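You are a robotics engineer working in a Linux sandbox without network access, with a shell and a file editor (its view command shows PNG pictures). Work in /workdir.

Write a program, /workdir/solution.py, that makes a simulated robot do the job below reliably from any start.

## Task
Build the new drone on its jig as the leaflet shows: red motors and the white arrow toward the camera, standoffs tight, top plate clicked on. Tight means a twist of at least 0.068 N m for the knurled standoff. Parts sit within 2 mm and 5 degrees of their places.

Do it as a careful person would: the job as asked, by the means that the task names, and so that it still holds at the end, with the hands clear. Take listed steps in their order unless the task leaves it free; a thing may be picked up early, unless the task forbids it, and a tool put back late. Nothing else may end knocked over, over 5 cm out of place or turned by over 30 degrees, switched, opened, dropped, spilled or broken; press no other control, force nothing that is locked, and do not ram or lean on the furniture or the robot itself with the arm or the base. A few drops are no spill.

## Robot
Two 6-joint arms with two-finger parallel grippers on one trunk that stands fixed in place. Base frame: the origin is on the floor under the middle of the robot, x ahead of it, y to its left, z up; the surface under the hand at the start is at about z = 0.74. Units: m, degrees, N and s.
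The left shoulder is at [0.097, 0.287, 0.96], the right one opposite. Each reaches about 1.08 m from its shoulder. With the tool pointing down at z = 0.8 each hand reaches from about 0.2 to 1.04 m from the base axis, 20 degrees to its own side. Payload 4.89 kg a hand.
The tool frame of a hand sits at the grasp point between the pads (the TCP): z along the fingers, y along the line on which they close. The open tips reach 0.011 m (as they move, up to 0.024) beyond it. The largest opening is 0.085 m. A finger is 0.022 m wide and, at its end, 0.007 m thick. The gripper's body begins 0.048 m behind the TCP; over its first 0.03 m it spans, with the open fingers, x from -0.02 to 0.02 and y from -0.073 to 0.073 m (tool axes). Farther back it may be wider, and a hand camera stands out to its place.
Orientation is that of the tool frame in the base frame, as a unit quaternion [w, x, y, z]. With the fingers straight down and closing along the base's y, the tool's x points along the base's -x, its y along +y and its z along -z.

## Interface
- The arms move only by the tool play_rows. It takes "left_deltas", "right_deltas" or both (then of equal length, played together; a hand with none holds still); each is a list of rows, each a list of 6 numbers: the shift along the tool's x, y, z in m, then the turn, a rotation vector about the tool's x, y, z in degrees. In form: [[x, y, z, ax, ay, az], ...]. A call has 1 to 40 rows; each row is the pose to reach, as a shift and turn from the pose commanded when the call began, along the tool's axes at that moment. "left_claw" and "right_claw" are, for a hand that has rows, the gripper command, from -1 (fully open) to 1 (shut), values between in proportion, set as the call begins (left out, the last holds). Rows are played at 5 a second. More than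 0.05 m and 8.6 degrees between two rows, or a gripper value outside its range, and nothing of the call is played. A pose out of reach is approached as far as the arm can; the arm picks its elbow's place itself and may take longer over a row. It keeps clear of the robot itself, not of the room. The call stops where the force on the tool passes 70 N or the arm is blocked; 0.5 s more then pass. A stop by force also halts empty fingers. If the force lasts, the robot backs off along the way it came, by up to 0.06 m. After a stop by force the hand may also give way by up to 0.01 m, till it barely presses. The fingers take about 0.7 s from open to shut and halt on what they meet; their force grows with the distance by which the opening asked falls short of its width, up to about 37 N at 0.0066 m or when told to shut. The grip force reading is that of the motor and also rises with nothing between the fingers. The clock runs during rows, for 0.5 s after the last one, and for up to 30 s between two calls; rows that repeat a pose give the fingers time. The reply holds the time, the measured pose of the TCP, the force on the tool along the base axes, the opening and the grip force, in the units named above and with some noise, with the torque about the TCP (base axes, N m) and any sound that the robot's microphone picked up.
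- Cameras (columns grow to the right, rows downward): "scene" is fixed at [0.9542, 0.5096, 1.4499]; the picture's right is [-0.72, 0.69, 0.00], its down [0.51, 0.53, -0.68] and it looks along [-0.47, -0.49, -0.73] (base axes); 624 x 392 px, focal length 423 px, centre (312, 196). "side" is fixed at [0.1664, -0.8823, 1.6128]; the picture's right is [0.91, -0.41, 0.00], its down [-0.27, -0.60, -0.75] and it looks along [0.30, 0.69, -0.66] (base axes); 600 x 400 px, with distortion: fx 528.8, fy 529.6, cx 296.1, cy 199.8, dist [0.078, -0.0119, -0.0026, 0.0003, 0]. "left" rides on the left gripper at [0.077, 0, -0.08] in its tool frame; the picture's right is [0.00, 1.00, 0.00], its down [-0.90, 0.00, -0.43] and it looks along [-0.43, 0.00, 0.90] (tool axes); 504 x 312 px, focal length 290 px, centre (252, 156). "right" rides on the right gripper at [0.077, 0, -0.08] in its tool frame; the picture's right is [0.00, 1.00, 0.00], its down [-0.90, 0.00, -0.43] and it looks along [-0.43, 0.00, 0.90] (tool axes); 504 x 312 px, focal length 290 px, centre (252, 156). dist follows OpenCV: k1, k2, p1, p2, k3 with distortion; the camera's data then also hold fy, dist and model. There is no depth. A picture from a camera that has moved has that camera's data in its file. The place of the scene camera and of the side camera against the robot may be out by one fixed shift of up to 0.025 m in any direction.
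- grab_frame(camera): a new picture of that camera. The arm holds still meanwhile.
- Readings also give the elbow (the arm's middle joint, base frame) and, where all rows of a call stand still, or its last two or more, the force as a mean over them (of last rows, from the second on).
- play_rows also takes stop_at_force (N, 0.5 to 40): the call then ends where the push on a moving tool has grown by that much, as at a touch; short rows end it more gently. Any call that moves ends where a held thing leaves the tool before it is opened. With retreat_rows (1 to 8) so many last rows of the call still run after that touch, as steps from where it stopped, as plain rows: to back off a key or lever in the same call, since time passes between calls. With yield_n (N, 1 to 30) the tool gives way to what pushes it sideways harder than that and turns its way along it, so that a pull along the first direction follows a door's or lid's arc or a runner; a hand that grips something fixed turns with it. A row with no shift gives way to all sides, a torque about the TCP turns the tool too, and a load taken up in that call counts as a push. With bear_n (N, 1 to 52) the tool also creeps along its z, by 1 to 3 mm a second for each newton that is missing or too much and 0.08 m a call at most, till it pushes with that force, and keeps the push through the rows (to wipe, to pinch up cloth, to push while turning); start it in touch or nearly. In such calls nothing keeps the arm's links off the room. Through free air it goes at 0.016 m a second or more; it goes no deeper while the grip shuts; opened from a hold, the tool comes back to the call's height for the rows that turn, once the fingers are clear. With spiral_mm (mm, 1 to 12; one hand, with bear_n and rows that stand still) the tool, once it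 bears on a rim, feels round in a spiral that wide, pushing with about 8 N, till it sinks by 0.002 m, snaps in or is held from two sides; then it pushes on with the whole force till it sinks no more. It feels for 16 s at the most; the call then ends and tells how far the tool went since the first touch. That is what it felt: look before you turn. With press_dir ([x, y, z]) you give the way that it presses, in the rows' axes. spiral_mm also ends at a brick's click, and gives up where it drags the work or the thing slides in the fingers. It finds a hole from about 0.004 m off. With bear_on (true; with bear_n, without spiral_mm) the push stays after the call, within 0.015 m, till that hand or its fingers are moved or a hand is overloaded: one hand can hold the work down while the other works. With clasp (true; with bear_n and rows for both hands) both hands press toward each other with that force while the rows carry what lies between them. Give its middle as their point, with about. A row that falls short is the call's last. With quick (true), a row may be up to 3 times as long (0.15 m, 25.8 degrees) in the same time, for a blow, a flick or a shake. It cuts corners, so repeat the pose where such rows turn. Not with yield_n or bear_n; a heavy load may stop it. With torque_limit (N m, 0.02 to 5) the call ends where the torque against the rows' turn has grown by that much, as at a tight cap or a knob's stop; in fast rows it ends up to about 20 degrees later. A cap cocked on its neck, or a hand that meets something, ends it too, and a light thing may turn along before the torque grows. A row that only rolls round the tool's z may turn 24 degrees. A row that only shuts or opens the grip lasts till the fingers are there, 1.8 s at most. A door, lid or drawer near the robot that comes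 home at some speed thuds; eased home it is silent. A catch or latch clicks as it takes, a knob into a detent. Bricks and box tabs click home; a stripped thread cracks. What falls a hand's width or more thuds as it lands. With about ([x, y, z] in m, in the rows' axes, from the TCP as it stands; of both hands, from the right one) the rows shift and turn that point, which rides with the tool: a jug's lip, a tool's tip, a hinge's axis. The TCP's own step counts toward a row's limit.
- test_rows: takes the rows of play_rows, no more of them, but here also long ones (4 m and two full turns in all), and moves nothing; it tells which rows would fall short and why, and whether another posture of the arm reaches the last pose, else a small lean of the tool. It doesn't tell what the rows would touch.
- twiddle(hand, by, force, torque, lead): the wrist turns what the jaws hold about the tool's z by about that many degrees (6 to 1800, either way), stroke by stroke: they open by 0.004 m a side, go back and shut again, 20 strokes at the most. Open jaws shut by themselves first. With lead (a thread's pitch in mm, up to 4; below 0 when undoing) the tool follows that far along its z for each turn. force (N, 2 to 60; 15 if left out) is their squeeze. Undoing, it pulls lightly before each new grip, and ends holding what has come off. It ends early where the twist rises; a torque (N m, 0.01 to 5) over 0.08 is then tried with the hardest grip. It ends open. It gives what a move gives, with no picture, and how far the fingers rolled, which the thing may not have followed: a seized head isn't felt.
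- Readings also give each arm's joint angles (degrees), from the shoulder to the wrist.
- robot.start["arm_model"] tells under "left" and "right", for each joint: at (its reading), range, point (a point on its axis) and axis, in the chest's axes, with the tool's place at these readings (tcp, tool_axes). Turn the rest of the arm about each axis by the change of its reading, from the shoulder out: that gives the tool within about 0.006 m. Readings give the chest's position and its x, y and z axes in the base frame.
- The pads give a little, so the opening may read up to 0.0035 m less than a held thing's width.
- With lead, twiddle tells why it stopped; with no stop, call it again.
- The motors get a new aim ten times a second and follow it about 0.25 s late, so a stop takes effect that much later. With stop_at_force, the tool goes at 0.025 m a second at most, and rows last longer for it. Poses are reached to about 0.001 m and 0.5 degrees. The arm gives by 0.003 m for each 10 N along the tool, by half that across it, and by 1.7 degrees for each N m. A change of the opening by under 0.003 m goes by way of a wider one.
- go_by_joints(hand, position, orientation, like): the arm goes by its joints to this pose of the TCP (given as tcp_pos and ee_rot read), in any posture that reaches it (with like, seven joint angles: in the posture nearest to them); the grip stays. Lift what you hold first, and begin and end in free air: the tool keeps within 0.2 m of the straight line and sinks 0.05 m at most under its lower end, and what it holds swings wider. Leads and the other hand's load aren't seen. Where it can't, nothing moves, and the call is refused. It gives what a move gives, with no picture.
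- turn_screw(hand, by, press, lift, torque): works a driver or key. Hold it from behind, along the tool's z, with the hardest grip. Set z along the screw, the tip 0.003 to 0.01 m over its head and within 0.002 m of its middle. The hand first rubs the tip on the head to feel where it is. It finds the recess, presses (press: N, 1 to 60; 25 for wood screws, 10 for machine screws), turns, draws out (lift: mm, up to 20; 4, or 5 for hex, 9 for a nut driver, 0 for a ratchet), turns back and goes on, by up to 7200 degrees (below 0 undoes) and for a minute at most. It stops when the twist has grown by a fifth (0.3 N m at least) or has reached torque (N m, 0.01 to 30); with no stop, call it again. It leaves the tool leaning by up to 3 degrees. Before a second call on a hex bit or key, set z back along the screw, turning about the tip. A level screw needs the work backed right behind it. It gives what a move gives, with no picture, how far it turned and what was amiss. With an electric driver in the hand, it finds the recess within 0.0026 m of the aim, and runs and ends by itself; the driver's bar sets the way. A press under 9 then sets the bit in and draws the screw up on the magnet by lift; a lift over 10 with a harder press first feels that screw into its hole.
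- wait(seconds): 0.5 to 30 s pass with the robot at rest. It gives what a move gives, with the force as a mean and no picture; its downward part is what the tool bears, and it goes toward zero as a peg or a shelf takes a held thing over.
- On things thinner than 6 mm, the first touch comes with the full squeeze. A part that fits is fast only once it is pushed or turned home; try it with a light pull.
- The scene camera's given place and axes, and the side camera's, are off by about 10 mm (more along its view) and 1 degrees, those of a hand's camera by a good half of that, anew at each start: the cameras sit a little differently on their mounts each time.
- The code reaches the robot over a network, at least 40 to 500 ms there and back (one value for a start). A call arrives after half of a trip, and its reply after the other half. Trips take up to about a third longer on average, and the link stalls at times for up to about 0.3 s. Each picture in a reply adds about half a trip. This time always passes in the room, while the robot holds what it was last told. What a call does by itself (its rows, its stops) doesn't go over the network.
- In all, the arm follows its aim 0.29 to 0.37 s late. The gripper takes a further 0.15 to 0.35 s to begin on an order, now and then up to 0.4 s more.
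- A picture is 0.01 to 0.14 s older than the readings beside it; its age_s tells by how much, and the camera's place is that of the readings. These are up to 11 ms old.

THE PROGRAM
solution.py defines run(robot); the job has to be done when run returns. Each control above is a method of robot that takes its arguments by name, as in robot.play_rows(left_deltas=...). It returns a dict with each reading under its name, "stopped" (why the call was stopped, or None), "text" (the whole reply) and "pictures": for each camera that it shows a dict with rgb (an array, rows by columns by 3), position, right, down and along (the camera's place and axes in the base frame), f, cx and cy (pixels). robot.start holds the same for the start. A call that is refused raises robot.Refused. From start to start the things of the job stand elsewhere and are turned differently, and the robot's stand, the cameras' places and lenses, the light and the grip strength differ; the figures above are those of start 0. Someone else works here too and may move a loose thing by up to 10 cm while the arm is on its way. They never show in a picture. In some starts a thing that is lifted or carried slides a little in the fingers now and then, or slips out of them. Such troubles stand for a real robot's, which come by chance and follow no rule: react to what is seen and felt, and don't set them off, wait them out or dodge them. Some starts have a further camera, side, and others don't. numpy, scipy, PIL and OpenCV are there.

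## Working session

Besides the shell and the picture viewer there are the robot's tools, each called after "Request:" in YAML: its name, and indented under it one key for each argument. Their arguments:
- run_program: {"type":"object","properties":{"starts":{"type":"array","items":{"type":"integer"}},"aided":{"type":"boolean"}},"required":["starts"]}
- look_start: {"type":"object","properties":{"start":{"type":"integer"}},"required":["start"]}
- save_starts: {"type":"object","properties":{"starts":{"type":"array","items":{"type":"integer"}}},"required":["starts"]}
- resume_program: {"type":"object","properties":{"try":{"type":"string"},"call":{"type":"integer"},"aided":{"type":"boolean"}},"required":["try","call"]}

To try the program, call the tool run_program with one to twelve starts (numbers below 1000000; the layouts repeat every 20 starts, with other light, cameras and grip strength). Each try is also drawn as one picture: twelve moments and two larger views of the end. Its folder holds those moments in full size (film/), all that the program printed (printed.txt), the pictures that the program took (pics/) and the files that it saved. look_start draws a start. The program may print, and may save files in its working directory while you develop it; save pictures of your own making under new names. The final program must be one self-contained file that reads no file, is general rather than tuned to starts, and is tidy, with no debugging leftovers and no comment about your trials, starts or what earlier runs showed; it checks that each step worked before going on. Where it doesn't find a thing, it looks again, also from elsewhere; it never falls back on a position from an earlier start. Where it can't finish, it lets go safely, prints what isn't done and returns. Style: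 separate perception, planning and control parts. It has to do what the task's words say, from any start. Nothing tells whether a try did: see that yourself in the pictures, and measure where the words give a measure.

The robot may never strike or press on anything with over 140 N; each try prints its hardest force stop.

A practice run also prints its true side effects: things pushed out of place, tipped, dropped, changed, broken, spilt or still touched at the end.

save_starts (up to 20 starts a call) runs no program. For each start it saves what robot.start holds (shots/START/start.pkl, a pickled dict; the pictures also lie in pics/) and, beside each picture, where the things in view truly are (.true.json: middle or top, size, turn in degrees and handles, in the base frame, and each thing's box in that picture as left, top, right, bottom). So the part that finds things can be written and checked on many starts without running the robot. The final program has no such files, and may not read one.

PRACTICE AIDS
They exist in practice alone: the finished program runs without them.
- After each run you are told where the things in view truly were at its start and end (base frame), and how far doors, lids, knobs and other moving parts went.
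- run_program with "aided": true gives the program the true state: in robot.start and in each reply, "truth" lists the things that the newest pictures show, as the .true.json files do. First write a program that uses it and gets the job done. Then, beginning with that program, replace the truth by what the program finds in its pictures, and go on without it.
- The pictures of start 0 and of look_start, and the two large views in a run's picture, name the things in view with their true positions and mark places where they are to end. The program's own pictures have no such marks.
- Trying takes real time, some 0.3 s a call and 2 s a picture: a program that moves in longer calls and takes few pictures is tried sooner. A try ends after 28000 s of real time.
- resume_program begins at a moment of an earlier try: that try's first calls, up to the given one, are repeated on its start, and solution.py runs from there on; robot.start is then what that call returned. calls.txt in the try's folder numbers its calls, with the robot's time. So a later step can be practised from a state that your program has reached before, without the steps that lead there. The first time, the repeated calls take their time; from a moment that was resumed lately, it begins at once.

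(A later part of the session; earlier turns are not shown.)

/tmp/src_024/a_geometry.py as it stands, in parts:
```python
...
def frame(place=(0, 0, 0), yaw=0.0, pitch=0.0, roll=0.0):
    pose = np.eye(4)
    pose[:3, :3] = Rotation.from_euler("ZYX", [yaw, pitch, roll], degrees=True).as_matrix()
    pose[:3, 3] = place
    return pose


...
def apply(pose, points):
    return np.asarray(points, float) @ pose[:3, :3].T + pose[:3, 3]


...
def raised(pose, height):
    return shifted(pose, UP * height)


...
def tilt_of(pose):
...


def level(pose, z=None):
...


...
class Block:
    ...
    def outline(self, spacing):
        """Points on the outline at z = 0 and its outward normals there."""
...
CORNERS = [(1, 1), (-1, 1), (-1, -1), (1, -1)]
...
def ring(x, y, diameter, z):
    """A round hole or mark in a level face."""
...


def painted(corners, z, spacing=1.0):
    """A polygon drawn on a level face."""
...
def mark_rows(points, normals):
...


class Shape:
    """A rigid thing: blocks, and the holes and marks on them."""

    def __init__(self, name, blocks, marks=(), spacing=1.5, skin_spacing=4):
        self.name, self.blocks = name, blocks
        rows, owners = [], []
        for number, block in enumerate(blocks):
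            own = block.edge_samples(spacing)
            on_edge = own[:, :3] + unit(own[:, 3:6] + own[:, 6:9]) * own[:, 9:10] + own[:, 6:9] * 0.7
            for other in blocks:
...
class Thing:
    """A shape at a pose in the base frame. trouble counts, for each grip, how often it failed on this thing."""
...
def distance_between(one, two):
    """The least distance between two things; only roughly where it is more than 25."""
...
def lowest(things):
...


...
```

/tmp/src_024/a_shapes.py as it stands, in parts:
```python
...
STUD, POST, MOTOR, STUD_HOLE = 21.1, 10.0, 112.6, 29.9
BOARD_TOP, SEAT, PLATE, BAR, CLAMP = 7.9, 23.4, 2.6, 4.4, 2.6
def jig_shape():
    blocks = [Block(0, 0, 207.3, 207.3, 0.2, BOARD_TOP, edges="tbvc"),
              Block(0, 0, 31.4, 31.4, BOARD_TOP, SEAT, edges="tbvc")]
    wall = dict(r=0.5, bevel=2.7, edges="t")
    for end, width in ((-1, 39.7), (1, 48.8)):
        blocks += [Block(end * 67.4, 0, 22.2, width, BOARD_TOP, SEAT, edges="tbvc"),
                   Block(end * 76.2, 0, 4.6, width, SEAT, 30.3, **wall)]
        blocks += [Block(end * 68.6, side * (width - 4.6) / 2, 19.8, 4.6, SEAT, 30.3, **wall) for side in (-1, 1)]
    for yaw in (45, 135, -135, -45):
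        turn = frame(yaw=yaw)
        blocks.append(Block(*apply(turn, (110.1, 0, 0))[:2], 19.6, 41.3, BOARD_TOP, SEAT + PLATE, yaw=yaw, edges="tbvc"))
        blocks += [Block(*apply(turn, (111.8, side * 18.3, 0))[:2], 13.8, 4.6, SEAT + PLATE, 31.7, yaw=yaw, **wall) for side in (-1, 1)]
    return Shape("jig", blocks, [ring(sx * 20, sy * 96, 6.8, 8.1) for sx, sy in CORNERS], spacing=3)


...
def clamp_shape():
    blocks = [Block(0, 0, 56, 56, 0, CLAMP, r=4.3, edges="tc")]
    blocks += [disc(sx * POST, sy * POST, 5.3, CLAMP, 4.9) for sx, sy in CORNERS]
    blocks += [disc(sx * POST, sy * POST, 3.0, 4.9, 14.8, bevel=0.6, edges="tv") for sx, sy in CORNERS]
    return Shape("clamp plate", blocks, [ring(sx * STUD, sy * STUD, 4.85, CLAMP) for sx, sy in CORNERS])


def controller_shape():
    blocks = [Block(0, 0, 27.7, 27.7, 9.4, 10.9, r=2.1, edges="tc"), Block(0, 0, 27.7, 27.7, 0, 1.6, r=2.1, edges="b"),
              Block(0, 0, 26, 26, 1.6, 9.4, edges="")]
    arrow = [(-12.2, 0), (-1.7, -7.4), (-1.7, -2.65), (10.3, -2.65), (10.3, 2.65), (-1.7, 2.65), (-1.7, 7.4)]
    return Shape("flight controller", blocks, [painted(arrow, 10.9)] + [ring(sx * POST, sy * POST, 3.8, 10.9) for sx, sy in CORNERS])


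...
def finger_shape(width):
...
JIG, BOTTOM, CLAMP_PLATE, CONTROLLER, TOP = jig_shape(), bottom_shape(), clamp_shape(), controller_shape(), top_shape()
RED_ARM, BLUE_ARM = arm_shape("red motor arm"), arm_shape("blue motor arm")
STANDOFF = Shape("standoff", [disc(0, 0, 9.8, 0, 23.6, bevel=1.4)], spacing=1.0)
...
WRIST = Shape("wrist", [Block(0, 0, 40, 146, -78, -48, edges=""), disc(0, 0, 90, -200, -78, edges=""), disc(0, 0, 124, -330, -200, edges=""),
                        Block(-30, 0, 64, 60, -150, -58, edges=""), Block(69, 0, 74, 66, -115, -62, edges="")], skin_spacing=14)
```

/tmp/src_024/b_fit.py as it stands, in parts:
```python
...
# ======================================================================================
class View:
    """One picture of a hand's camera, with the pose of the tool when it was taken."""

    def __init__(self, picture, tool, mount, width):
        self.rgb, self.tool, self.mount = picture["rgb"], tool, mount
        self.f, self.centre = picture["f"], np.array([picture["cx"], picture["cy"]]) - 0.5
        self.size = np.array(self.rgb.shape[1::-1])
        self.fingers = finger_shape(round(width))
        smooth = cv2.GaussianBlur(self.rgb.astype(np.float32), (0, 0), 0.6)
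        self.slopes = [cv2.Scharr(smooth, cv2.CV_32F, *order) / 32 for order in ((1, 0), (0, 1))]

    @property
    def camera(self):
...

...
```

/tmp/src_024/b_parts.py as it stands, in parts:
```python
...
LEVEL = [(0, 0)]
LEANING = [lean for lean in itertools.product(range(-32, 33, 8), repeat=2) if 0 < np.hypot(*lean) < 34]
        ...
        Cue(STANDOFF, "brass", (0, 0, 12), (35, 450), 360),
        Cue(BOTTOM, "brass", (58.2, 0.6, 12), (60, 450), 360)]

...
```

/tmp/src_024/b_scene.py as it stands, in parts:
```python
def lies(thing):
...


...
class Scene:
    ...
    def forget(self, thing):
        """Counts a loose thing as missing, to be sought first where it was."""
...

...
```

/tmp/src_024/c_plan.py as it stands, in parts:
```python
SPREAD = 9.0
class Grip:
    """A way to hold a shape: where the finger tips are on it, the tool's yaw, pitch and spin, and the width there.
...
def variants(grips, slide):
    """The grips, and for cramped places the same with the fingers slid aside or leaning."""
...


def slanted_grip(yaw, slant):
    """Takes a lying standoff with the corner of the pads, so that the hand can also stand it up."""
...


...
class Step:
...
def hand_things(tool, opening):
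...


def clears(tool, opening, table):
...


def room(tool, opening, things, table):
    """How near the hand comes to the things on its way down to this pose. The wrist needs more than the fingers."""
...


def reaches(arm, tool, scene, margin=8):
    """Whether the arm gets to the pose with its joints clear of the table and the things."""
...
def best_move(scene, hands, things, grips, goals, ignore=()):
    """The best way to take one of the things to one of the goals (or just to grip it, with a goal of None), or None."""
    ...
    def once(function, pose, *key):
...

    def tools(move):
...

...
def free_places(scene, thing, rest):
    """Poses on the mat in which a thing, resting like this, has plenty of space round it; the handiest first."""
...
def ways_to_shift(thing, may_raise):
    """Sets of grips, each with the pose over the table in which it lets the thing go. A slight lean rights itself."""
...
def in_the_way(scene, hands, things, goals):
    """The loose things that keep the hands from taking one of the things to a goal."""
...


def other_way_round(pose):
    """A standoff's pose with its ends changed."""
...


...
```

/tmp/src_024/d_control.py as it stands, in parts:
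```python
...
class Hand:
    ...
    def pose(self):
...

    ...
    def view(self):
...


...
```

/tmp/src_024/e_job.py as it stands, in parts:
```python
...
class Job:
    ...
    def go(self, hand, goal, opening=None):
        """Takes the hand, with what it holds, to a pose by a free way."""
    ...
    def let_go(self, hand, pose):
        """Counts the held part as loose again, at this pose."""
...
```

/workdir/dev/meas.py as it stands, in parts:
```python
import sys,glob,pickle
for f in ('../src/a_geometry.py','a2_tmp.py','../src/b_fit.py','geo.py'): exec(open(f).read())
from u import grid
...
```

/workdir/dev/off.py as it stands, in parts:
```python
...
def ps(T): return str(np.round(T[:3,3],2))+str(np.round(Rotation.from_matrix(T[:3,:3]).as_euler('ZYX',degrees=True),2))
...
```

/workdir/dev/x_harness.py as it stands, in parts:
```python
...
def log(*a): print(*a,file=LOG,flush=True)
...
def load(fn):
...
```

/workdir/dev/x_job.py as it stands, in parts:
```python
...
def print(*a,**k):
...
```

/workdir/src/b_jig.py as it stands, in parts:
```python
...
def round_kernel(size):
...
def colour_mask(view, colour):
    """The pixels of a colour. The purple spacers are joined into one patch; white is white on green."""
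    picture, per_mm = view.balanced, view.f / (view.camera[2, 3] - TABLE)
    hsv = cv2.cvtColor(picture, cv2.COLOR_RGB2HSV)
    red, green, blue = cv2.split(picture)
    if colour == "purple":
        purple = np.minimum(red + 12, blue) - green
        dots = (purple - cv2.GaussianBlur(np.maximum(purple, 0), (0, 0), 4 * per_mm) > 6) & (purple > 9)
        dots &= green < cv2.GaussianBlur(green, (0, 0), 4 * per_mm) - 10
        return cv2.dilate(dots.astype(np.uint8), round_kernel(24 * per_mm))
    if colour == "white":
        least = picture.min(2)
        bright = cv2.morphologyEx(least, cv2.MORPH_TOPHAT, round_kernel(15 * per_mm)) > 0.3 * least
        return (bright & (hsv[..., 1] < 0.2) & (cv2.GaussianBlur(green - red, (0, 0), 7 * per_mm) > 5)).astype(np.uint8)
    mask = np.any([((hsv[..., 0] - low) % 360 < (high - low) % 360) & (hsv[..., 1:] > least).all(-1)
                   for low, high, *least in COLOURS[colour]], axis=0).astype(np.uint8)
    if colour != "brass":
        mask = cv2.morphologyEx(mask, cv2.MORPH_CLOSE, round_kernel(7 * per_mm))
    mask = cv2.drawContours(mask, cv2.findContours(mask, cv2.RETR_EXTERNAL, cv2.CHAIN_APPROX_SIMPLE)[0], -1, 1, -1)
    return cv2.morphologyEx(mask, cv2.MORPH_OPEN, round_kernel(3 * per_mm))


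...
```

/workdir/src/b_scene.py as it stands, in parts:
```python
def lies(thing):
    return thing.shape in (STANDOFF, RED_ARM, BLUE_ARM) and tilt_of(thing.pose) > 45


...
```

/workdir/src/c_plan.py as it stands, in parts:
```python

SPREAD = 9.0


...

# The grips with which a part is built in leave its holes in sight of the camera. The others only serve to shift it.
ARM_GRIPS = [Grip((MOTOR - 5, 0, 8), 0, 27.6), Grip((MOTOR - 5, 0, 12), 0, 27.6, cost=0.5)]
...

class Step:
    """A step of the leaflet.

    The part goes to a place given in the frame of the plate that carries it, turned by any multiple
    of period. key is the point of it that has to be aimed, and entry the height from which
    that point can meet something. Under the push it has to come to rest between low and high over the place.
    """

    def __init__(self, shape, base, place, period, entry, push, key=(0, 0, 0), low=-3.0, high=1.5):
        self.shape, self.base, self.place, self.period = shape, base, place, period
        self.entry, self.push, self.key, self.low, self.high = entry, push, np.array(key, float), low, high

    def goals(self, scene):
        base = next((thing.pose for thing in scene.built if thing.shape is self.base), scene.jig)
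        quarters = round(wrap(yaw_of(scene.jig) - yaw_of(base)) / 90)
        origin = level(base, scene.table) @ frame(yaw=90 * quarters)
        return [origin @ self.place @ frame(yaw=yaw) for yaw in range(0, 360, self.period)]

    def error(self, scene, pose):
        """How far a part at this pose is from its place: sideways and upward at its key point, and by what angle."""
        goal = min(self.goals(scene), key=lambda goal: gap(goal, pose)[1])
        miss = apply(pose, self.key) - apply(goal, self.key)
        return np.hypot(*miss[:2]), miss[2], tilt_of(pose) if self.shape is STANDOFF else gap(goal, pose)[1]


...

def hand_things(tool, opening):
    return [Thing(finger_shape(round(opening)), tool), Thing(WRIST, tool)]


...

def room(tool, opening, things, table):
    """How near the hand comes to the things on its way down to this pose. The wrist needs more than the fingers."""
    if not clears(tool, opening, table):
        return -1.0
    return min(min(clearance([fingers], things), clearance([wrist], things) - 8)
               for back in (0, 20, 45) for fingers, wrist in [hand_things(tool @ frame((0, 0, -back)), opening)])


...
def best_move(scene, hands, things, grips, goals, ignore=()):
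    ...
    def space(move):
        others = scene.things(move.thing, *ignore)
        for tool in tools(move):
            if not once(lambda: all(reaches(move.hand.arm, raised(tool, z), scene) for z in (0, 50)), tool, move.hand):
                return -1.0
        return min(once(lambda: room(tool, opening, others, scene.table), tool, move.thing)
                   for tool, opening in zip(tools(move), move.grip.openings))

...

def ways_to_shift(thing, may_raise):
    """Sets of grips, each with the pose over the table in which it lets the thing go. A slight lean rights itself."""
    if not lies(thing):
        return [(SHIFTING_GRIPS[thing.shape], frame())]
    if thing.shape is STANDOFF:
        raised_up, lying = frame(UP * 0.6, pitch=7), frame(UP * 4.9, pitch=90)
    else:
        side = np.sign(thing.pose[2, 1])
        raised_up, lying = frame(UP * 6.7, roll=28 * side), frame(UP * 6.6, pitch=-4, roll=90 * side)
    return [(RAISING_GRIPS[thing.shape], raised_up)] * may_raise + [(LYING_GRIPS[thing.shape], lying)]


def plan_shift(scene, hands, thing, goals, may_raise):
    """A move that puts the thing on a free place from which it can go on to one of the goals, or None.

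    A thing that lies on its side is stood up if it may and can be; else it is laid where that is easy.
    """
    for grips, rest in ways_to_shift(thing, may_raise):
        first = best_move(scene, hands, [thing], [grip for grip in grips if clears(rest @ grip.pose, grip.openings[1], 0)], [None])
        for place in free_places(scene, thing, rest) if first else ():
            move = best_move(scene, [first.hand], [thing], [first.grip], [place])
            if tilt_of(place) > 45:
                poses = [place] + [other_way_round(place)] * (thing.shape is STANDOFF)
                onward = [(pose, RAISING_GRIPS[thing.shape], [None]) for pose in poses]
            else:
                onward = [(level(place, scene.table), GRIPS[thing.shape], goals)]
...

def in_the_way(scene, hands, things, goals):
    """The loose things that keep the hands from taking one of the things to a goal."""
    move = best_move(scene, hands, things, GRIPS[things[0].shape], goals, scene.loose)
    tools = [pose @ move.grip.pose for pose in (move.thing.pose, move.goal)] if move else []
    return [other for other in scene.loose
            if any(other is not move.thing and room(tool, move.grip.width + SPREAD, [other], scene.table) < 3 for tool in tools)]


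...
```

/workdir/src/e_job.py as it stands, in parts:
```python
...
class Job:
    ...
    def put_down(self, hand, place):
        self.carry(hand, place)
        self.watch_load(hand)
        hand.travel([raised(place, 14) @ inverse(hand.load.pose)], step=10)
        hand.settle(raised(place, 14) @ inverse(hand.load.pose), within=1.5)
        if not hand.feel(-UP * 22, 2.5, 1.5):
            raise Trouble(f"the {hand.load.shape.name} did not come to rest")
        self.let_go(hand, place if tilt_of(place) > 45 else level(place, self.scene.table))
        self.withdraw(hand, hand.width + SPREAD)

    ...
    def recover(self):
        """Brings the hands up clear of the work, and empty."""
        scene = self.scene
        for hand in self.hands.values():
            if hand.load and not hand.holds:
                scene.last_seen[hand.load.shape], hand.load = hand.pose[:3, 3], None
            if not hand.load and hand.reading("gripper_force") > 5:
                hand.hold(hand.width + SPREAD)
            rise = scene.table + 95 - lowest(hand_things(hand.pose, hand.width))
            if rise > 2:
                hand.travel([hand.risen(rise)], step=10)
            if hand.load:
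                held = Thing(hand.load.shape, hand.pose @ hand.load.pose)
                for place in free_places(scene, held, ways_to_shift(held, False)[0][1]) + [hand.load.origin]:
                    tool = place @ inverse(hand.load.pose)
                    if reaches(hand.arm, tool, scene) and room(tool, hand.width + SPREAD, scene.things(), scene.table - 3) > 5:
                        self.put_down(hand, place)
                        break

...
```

View /workdir/v/a.png

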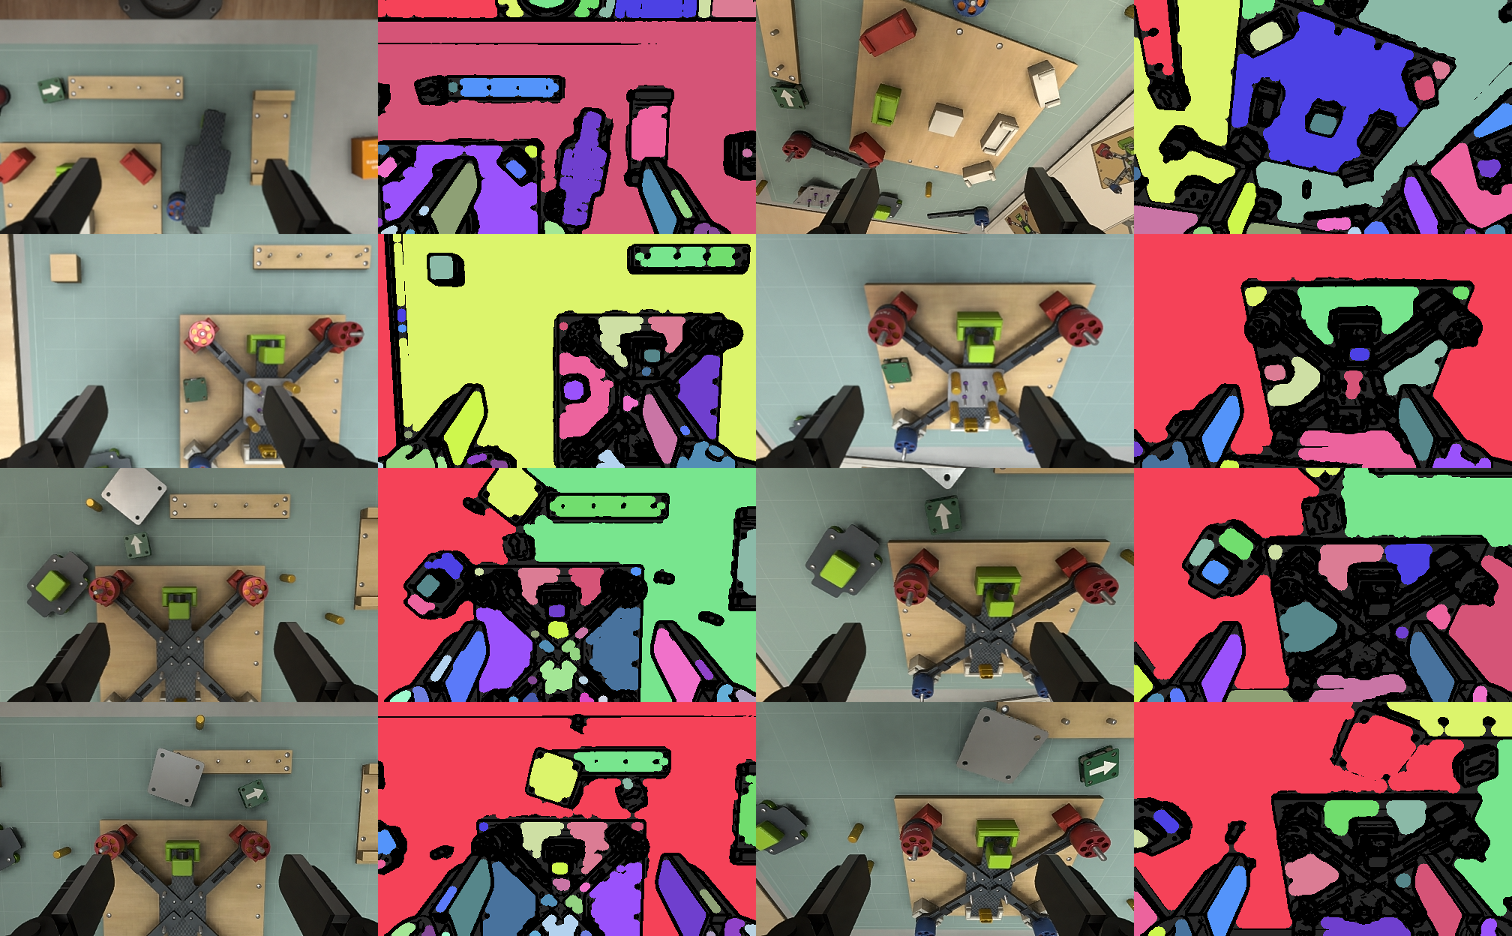

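```bash
cd /workdir; python3 - <<'E'
def sub(f,a,b):
    s=open(f).read(); assert s.count(a)==1,(f,a,s.count(a)); open(f,'w').write(s.replace(a,b))
# shapes
sub('src/a_geometry.py','''class Shape:
    """A rigid thing''','''def underneath(mark):
    """The same mark on the underside."""
    return mark * (1, 1, 0, 1, 1, -1, 1, 1, 1, 1, 1, 1)


class Shape:
    """A rigid thing''')
sub('src/a_shapes.py','''    return Shape("clamp plate", blocks, [ring(sx * STUD, sy * STUD, 4.85, CLAMP) for sx, sy in CORNERS])''',
'''    holes, rim = [ring(sx * STUD, sy * STUD, 4.85, CLAMP) for sx, sy in CORNERS], mark_rows(*blocks[0].outline(1.5))
    return Shape("clamp plate", blocks, holes + [underneath(mark) for mark in holes + [rim]])''')
sub('src/a_shapes.py','''    return Shape("flight controller", blocks, [painted(arrow, 10.9)] + [ring(sx * POST, sy * POST, 3.8, 10.9) for sx, sy in CORNERS])''',
'''    holes = [ring(sx * POST, sy * POST, 3.8, 10.9) for sx, sy in CORNERS]
    return Shape("flight controller", blocks, [painted(arrow, 10.9)] + holes + [underneath(hole) for hole in holes])''')
# cues
sub('src/b_jig.py','''    """The pixels of a colour. The purple spacers are joined into one patch; white is white on green."""''',
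'''    """The pixels of a colour. The purple spacers are joined into one patch, white is white on green, plain is any bare face but wood."""''')
sub('src/b_jig.py','''    if colour == "white":''','''    if colour == "plain":
        smooth = np.log(cv2.GaussianBlur(cv2.medianBlur(view.rgb, 5).astype(np.float32), (0, 0), 0.8) + 25)
        slope = np.linalg.norm(np.dstack(slopes_of(smooth)), axis=2)
        return cv2.morphologyEx(((slope < 0.04) & (blue > 0.85 * red)).astype(np.uint8), cv2.MORPH_OPEN, round_kernel(11 * per_mm))
    if colour == "white":''')
sub('src/b_fit.py','''        smooth = cv2.GaussianBlur(self.rgb.astype(np.float32), (0, 0), 0.6)
        self.slopes = [cv2.Scharr(smooth, cv2.CV_32F, *order) / 32 for order in ((1, 0), (0, 1))]
''','''        self.slopes = slopes_of(cv2.GaussianBlur(self.rgb.astype(np.float32), (0, 0), 0.6))
''')
sub('src/b_fit.py','''class View:''','''def slopes_of(picture):
    return [cv2.Scharr(picture, cv2.CV_32F, *order) / 32 for order in ((1, 0), (0, 1))]


class View:''')
sub('src/b_parts.py','''for side in (-1, 1)]


class Cue''','''for side in (-1, 1)]
OVERTURNED = [(pitch, roll + 180) for pitch, roll in LEVEL + LEANING]
ON_EDGE = [(0, 90), (0, -90), (90, 0), (-90, 0)]


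class Cue''')
sub('src/b_parts.py','''        Cue(BOTTOM, "brass", (58.2, 0.6, 12), (60, 450), 360)]''','''        # The rest are for parts that have fallen.
        Cue(BOTTOM, "brass", (58.2, 0.6, 12), (60, 450), 360),
        Cue(BOTTOM, "plain", (5, 0, 0), (2500, 8000), 360, [OVERTURNED]),
        Cue(TOP, "plain", (0, 0, 7.2), (900, 5000), 180, [OVERTURNED]),
        Cue(CLAMP_PLATE, "plain", (0, 0, 0), (1200, 4500), 90, [OVERTURNED]),
        Cue(CONTROLLER, "plain", (0, 0, 0), (130, 900), 90, [OVERTURNED]),
        Cue(CONTROLLER, "white", (-0.5, 0, 10.6), (35, 260), 360, [ON_EDGE])]''')
sub('src/b_scene.py','''    return thing.shape in (STANDOFF, RED_ARM, BLUE_ARM) and tilt_of(thing.pose) > 45''','''    return tilt_of(thing.pose) > 45''')
# ways
s=open('src/c_plan.py').read()
a=s.index('# The grips with which a part is built in'); b=s.index('class Step:')
s=s[:a]+'''# The grips with which a part is built in. They leave its holes in sight of the camera.
HALVES, QUARTERS, DIAGONALS = (0, 180), (0, 90, 180, 270), (45, 135, 225, 315)
ARM_GRIPS = [Grip((MOTOR - 5, 0, 8), 0, 27.6), Grip((MOTOR - 5, 0, 12), 0, 27.6, cost=0.5)]
GRIPS = {BOTTOM: [Grip((-56.5, 0, 9.5), 180, 21.8)],
         RED_ARM: ARM_GRIPS,
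         BLUE_ARM: ARM_GRIPS,
         CLAMP_PLATE: [Grip((0, 0, 7.5), yaw, 31.1, release=4) for yaw in DIAGONALS],
         STANDOFF: [Grip((0, 0, 14.5), yaw, 9.9) for yaw in range(0, 360, 20)],
         CONTROLLER: [Grip((0, 0, 2.5), yaw, 28) for yaw in QUARTERS],
         TOP: [Grip((0, 0, 11), yaw, 24) for yaw in HALVES]}


class Way:
    """A way to set a shape down elsewhere: grips, and the pose over the table in which they let it go."""

    def __init__(self, shape, grips, pitch=0.0, roll=0.0, yaw=0.0):
        tipped = frame(pitch=pitch, roll=roll) @ frame(yaw=yaw)
        self.shape, self.rest = shape, raised(tipped, -lowest([Thing(shape, tipped)]))
        self.grips = [grip for grip in grips if clears(self.rest @ grip.pose, grip.openings[1], 0)]


def tipping(shape, yaws, tips, width, pitch, lean, spin=0.0):
    """Ways to take a plate by its rim and let it go on its far edge, leaning so much; from there it settles by itself."""
    return [Way(shape, [Grip(apply(frame(yaw=yaw), tips), yaw, width, pitch, spin=spin)], -lean, yaw=-yaw) for yaw in yaws]


def overturned(shape, yaws, holds):
    """The way to shift a plate as it lies upside down."""
    return Way(shape, variants([Grip((x, 0, z), yaw, width, 180) for x, z, width in holds for yaw in yaws], 12), roll=180)


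ARMS, SIDES = (RED_ARM, BLUE_ARM), (-1, 1)

# Ways to shift a part that stands upright.
SHIFTING = [Way(BOTTOM, variants(GRIPS[BOTTOM] + [Grip((-56.5, 0, 9.5), 0, 21.8, cost=1)], 8)
                + [Grip((0, 0, 8), yaw, 63.6, cost=2) for yaw in DIAGONALS] + [Grip((58.2, 0.6, 8), yaw, 15.2, cost=3) for yaw in HALVES]),
            Way(CLAMP_PLATE, variants(GRIPS[CLAMP_PLATE], 6)),
            Way(STANDOFF, variants(GRIPS[STANDOFF], 7)),
            Way(CONTROLLER, variants(GRIPS[CONTROLLER], 12)),
            Way(TOP, variants(GRIPS[TOP] + [Grip((0, 0, 11), yaw, 30, cost=1) for yaw in (90, 270)], 10))]
SHIFTING += [Way(arm, variants([Grip((MOTOR, 0, 11), yaw, 27.6) for yaw in range(0, 360, 30)], 6)
                 + [Grip((x, 0, 0.8), yaw, 13, cost=cost) for x, cost in ((83, 6), (55, 8)) for yaw in HALVES]) for arm in ARMS]

# Ways to stand up a part that lies on its side or its back. The controller gets from its back to its edge first.
RAISING = ([Way(STANDOFF, [slanted_grip(0, 40), slanted_grip(180, 57)], pitch=7)]
           + [Way(arm, [Grip((MOTOR, side * y, 18), side * yaw, 27.6, pitch, cost)
                        for y, yaw, pitch, cost in ((-3, 90, 58, 0), (-3, -90, -58, 0), (-5, 90, 76, 1))], roll=28 * side)
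              for arm in ARMS for side in SIDES]
           + tipping(BOTTOM, [0], (57, 0, 1.3), 36.2, 128, 52, 180) + tipping(BOTTOM, [180], (57, 0, 1.3), 26.2, 128, 52, 180)
           + tipping(CLAMP_PLATE, QUARTERS, (12, 0, 1.3), 56, 128, 80, 180) + tipping(TOP, HALVES, (12, 0, 8.1), 55.8, 128, 74, 180)
           + tipping(CONTROLLER, QUARTERS, (0, 0, 6), 28, 55, 25) + tipping(CONTROLLER, QUARTERS, (-4, 0, 1), 28, 131, 96, 180))

# Ways to shift a part as it lies, to a place where it can be stood up.
LYING = [Way(STANDOFF, [Grip((2.7, 0, z), 0, 9.9, -90, abs(z - 12) / 8, spin=spin) for z in (12, 6, 18, 0, 24) for spin in HALVES]
             + [Grip((2.7, y, 11.8), 0, 23.6, -90, 2 + abs(y) / 8, spin=spin) for y in (0, 7, -7) for spin in (90, -90)], pitch=90),
         overturned(BOTTOM, HALVES, [(0, 6, 56.2), (48, 6, 36.2), (-48, 6, 26.2)]), overturned(TOP, HALVES, [(0, 12, 55.8)]),
         overturned(CLAMP_PLATE, QUARTERS, [(0, 6, 56)]), overturned(CONTROLLER, QUARTERS, [(0, 6, 28)])]
LYING += [Way(arm, variants([Grip((x, side * -7, z), side * 90, width, 90, cost, spin=spin) for spin in (90, -90)
                             for x, z, width, cost in ((MOTOR, 19.4, 38.9, 1), (77, 3.1, 6.3, 2), (50, 2.2, 4.4, 4))], 7)
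              + [Grip((MOTOR, side * y, z), side * 90, 27.6, pitch, cost, spin=spin) for spin in HALVES
                 for y, z, pitch, cost in ((-5, 18, 90, 0), (-2, 22, 112, 2), (3.5, 25.5, 135, 3))], pitch=-4, roll=90 * side)
          for arm in ARMS for side in SIDES]


'''+s[b:]
# helpers move up
a=s.index('def hand_things('); b=s.index('def room(')
helpers=s[a:b]; s=s[:a]+s[b:]
s=s.replace('SPREAD = 9.0\n',helpers+'SPREAD = 9.0\n')
a=s.index('def ways_to_shift('); b=s.index('def in_the_way(')
s=s[:a]+'''def ways_to_shift(thing, may_raise):
    ways = (SHIFTING + RAISING) * may_raise + LYING if lies(thing) else SHIFTING
    return [way for way in ways if way.shape is thing.shape]


def plan_shift(scene, hands, thing, goals, may_raise):
    """A move that puts the thing on a free place from which it can go on to one of the goals, or None.

    A thing that lies is stood up if it may and can be; else it is laid where that is easy.
    """
    for way in ways_to_shift(thing, may_raise):
        first = best_move(scene, hands, [thing], way.grips, [None])
        for place in free_places(scene, thing, way.rest) if first else ():
            move = best_move(scene, [first.hand], [thing], [first.grip], [place])
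            if tilt_of(place) > TOPPLING:
                grips = [grip for way in RAISING if way.shape is thing.shape for grip in way.grips]
                onward = [(pose, grips, [None]) for pose in [place] + [other_way_round(place)] * (thing.shape is STANDOFF)]
            else:
                onward = [(level(place, scene.table), GRIPS[thing.shape], goals)]
            if move and all(best_move(scene, hands, [Thing(thing.shape, pose)], *more, [thing]) for pose, *more in onward):
                return move
    return None


'''+s[b:]
s=s.replace('SPREAD = 9.0\n','# The fingers open by SPREAD more than a part\'s width. A part let go at less of a tilt than TOPPLING settles upright.\nSPREAD, TOPPLING = 9.0, 85.0\n')
open('src/c_plan.py','w').write(s)
sub('src/c_plan.py','''        for tool in tools(move):
            if not once(lambda: all(reaches(''','''        for tool in tools(move):
            if tilt_of(tool) < 90 or not once(lambda: all(reaches(''')
sub('src/e_job.py','''        self.let_go(hand, place if tilt_of(place) > 45 else level(place, self.scene.table))
''','''        thing = self.let_go(hand, place if tilt_of(place) > TOPPLING else level(place, self.scene.table))
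        if 10 < tilt_of(place) < TOPPLING:
            self.scene.forget(thing)
''')
sub('src/e_job.py','''                for place in free_places(scene, held, ways_to_shift(held, False)[0][1]) + [hand.load.origin]:''',
'''                way = max(ways_to_shift(held, True), key=lambda way: way.rest[2, :3] @ held.pose[2, :3])
                for place in free_places(scene, held, way.rest) + [hand.load.origin]:''')
E
cat > dev/t49.py <<'E'
from off import *
for name,W in (('shift',SHIFTING),('raise',RAISING),('lying',LYING)):
  for w in W:
    fine=Thing(Shape('b',w.shape.blocks,skin_spacing=2),np.eye(4)); d=np.array([distance_between(Thing(finger_shape(round(g.openings[0])),g.pose),fine) for g in w.grips]+[9])
    dw=min([distance_between(Thing(WRIST,g.pose),fine) for g in w.grips]+[99])
    print(name,w.shape.name,len(w.grips),ps(w.rest),'self %.1f wrist %.0f'%(d.min(),dw),[np.round([lowest([t]) for t in hand_things(w.rest@g.pose,g.openings[1])]) for g in w.grips] if name=='raise' else '')
E
cd dev; time python3 t49.py
```

```text
shift bottom plate 16 [0. 0. 0.][0. 0. 0.] self 4.4 wrist 25 
shift clamp plate 20 [0. 0. 0.][0. 0. 0.] self 4.4 wrist 25 
shift standoff 90 [0. 0. 0.][0. 0. 0.] self 4.6 wrist 25 
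shift flight controller 20 [0. 0. 0.][0. 0. 0.] self 4.6 wrist 25 
shift top plate 20 [ 0.   0.  -0.4][0. 0. 0.] self 2.4 wrist 25 
shift red motor arm 64 [0. 0. 0.][0. 0. 0.] self 4.5 wrist 25 
shift blue motor arm 64 [0. 0. 0.][0. 0. 0.] self 4.5 wrist 25 
raise standoff 2 [0.   0.   0.57][0. 7. 0.] self 4.6 wrist 25 [array([ 6., 27.]), array([ 6., 20.])]
raise red motor arm 3 [0.   0.   6.74][  0.   0. -28.] self 3.1 wrist 25 [array([16., 61.]), array([16., 43.]), array([13., 29.])]
raise red motor arm 3 [0.   0.   6.74][ 0.  0. 28.] self 3.1 wrist 25 [array([16., 61.]), array([16., 43.]), array([13., 29.])]
raise blue motor arm 3 [0.   0.   6.74][  0.   0. -28.] self 3.1 wrist 25 [array([16., 61.]), array([16., 43.]), array([13., 29.])]
raise blue motor arm 3 [0.   0.   6.74][ 0.  0. 28.] self 3.1 wrist 25 [array([16., 61.]), array([16., 43.]), array([13., 29.])]
raise bottom plate 1 [ 0.    0.   57.05][  0. -52.   0.] self 4.4 wrist 25 [array([92., 21.])]
raise bottom plate 1 [ 0.    0.   57.05][180.  52.   0.] self 4.4 wrist 25 [array([92., 21.])]
raise clamp plate 1 [ 0.    0.   27.57][  0. -80.   0.] self 4.5 wrist 25 [array([33., 16.])]
raise clamp plate 1 [ 0.    0.   27.57][-90.  -0.  80.] self 4.5 wrist 25 [array([33., 16.])]
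raise clamp plate 1 [ 0.    0.   27.57][-180.   80.    0.] self 4.5 wrist 25 [array([33., 16.])]
raise clamp plate 1 [ 0.    0.   27.57][ 90.   0. -80.] self 4.5 wrist 25 [array([33., 16.])]
raise top plate 1 [ 0.    0.   39.35][  0. -74.   0.] self 4.4 wrist 25 [array([45., 16.])]
raise top plate 1 [ 0.    0.   39.35][-180.   74.    0.] self 4.4 wrist 25 [array([45., 16.])]
raise flight controller 1 [0.   0.   5.85][  0. -25.   0.] self 4.7 wrist 25 [array([ 7., 51.])]
raise flight controller 1 [0.   0.   5.85][-90.   0.  25.] self 4.7 wrist 25 [array([ 7., 51.])]
raise flight controller 1 [0.   0.   5.85][180.  25.   0.] self 4.6 wrist 25 [array([ 7., 51.])]
raise flight controller 1 [0.   0.   5.85][ 90.   0. -25.] self 4.7 wrist 25 [array([ 7., 51.])]
raise flight controller 1 [ 0.    0.   14.91][180. -84. 180.] self 4.7 wrist 25 [array([ 5., 20.])]
raise flight controller 1 [ 0.    0.   14.91][-90.   0.  96.] self 4.7 wrist 25 [array([ 5., 20.])]
raise flight controller 1 [ 0.    0.   14.91][ -0.  84. 180.] self 4.6 wrist 25 [array([ 5., 20.])]
raise flight controller 1 [ 0.    0.   14.91][ 90.   0. -96.] self 4.7 wrist 25 [array([ 5., 20.])]
lying standoff 16 [0.   0.   4.65][ 0. 90.  0.] self 4.7 wrist 25 
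lying bottom plate 30 [ 0.   0.  24.2][  0.   0. 180.] self -2.8 wrist 25 
lying top plate 10 [ 0.  0. 23.][  0.   0. 180.] self 4.4 wrist 25 
lying clamp plate 20 [ 0.   0.  14.8][  0.   0. 180.] self 4.5 wrist 25 
lying flight controller 20 [ 0.   0.  10.9][  0.   0. 180.] self 4.6 wrist 25 
lying red motor arm 35 [0.   0.   6.46][  0.  -4. -90.] self 1.8 wrist 25 
lying red motor arm 35 [0.   0.   6.46][-0. -4. 90.] self 1.8 wrist 25 
lying blue motor arm 35 [0.   0.   6.46][  0.  -4. -90.] self 1.8 wrist 25 
lying blue motor arm 35 [0.   0.   6.46][-0. -4. 90.] self 1.8 wrist 25 
real	0m8.012s
user	0m7.356s
sys	0m0.192s
```

```bash
cd /workdir; ls; ls dev src; wc -l src/*; diff -rq src /tmp/src_024
```

```text
dev
pics
runs
shots
solution.py
src
start0
v
dev:
a2_tmp.py
ba.py
ba2.py
base0.py
build.py
cal.pkl
cal003.npy
fin.py
geo.py
gf.py
jig.pkl
jig2.pkl
jig3.pkl
lg.sh
m1.py
m2.py
m3.py
meas.py
mock.py
off.py
ortho0.py
parts.pkl
sm.sh
t1.py
t10.py
t11.py
t12.py
t2.py
t20.py
t21.py
t22.py
t23.py
t24.py
t25.py
t26.py
t27.py
t28.py
t29.py
t3.py
t30.py
t31.py
t32.py
t33.py
t34.py
t35.py
t36.py
t37.py
t4.py
t40.py
t41.py
t42.py
t43.py
t44.py
t45.py
t46.py
t47.py
t48.py
t49.py
t5.py
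t6.py
t7.py
t8.py
t9.py
u.py
x_1.py
x_2.py
x_3.py
x_4.py
x_common.py
x_drop.py
x_harness.py
x_job.py
x_lib.py
x_m.py
x_m2.py
x_pre.py
x_small.py
x_survey.py
x_t2.py
x_tight.py

src:
a_geometry.py
a_shapes.py
b_fit.py
b_jig.py
b_parts.py
b_scene.py
c_kin.py
c_plan.py
d_control.py
e_job.py
  309 src/a_geometry.py
   95 src/a_shapes.py
  165 src/b_fit.py
  187 src/b_jig.py
  164 src/b_parts.py
  102 src/b_scene.py
   76 src/c_kin.py
  280 src/c_plan.py
  144 src/d_control.py
  361 src/e_job.py
 1883 total
Files src/a_geometry.py and /tmp/src_024/a_geometry.py differ
Files src/a_shapes.py and /tmp/src_024/a_shapes.py differ
Files src/b_fit.py and /tmp/src_024/b_fit.py differ
Files src/b_jig.py and /tmp/src_024/b_jig.py differ
Files src/b_parts.py and /tmp/src_024/b_parts.py differ
Files src/b_scene.py and /tmp/src_024/b_scene.py differ
Files src/c_plan.py and /tmp/src_024/c_plan.py differ
Files src/e_job.py and /tmp/src_024/e_job.py differ
```

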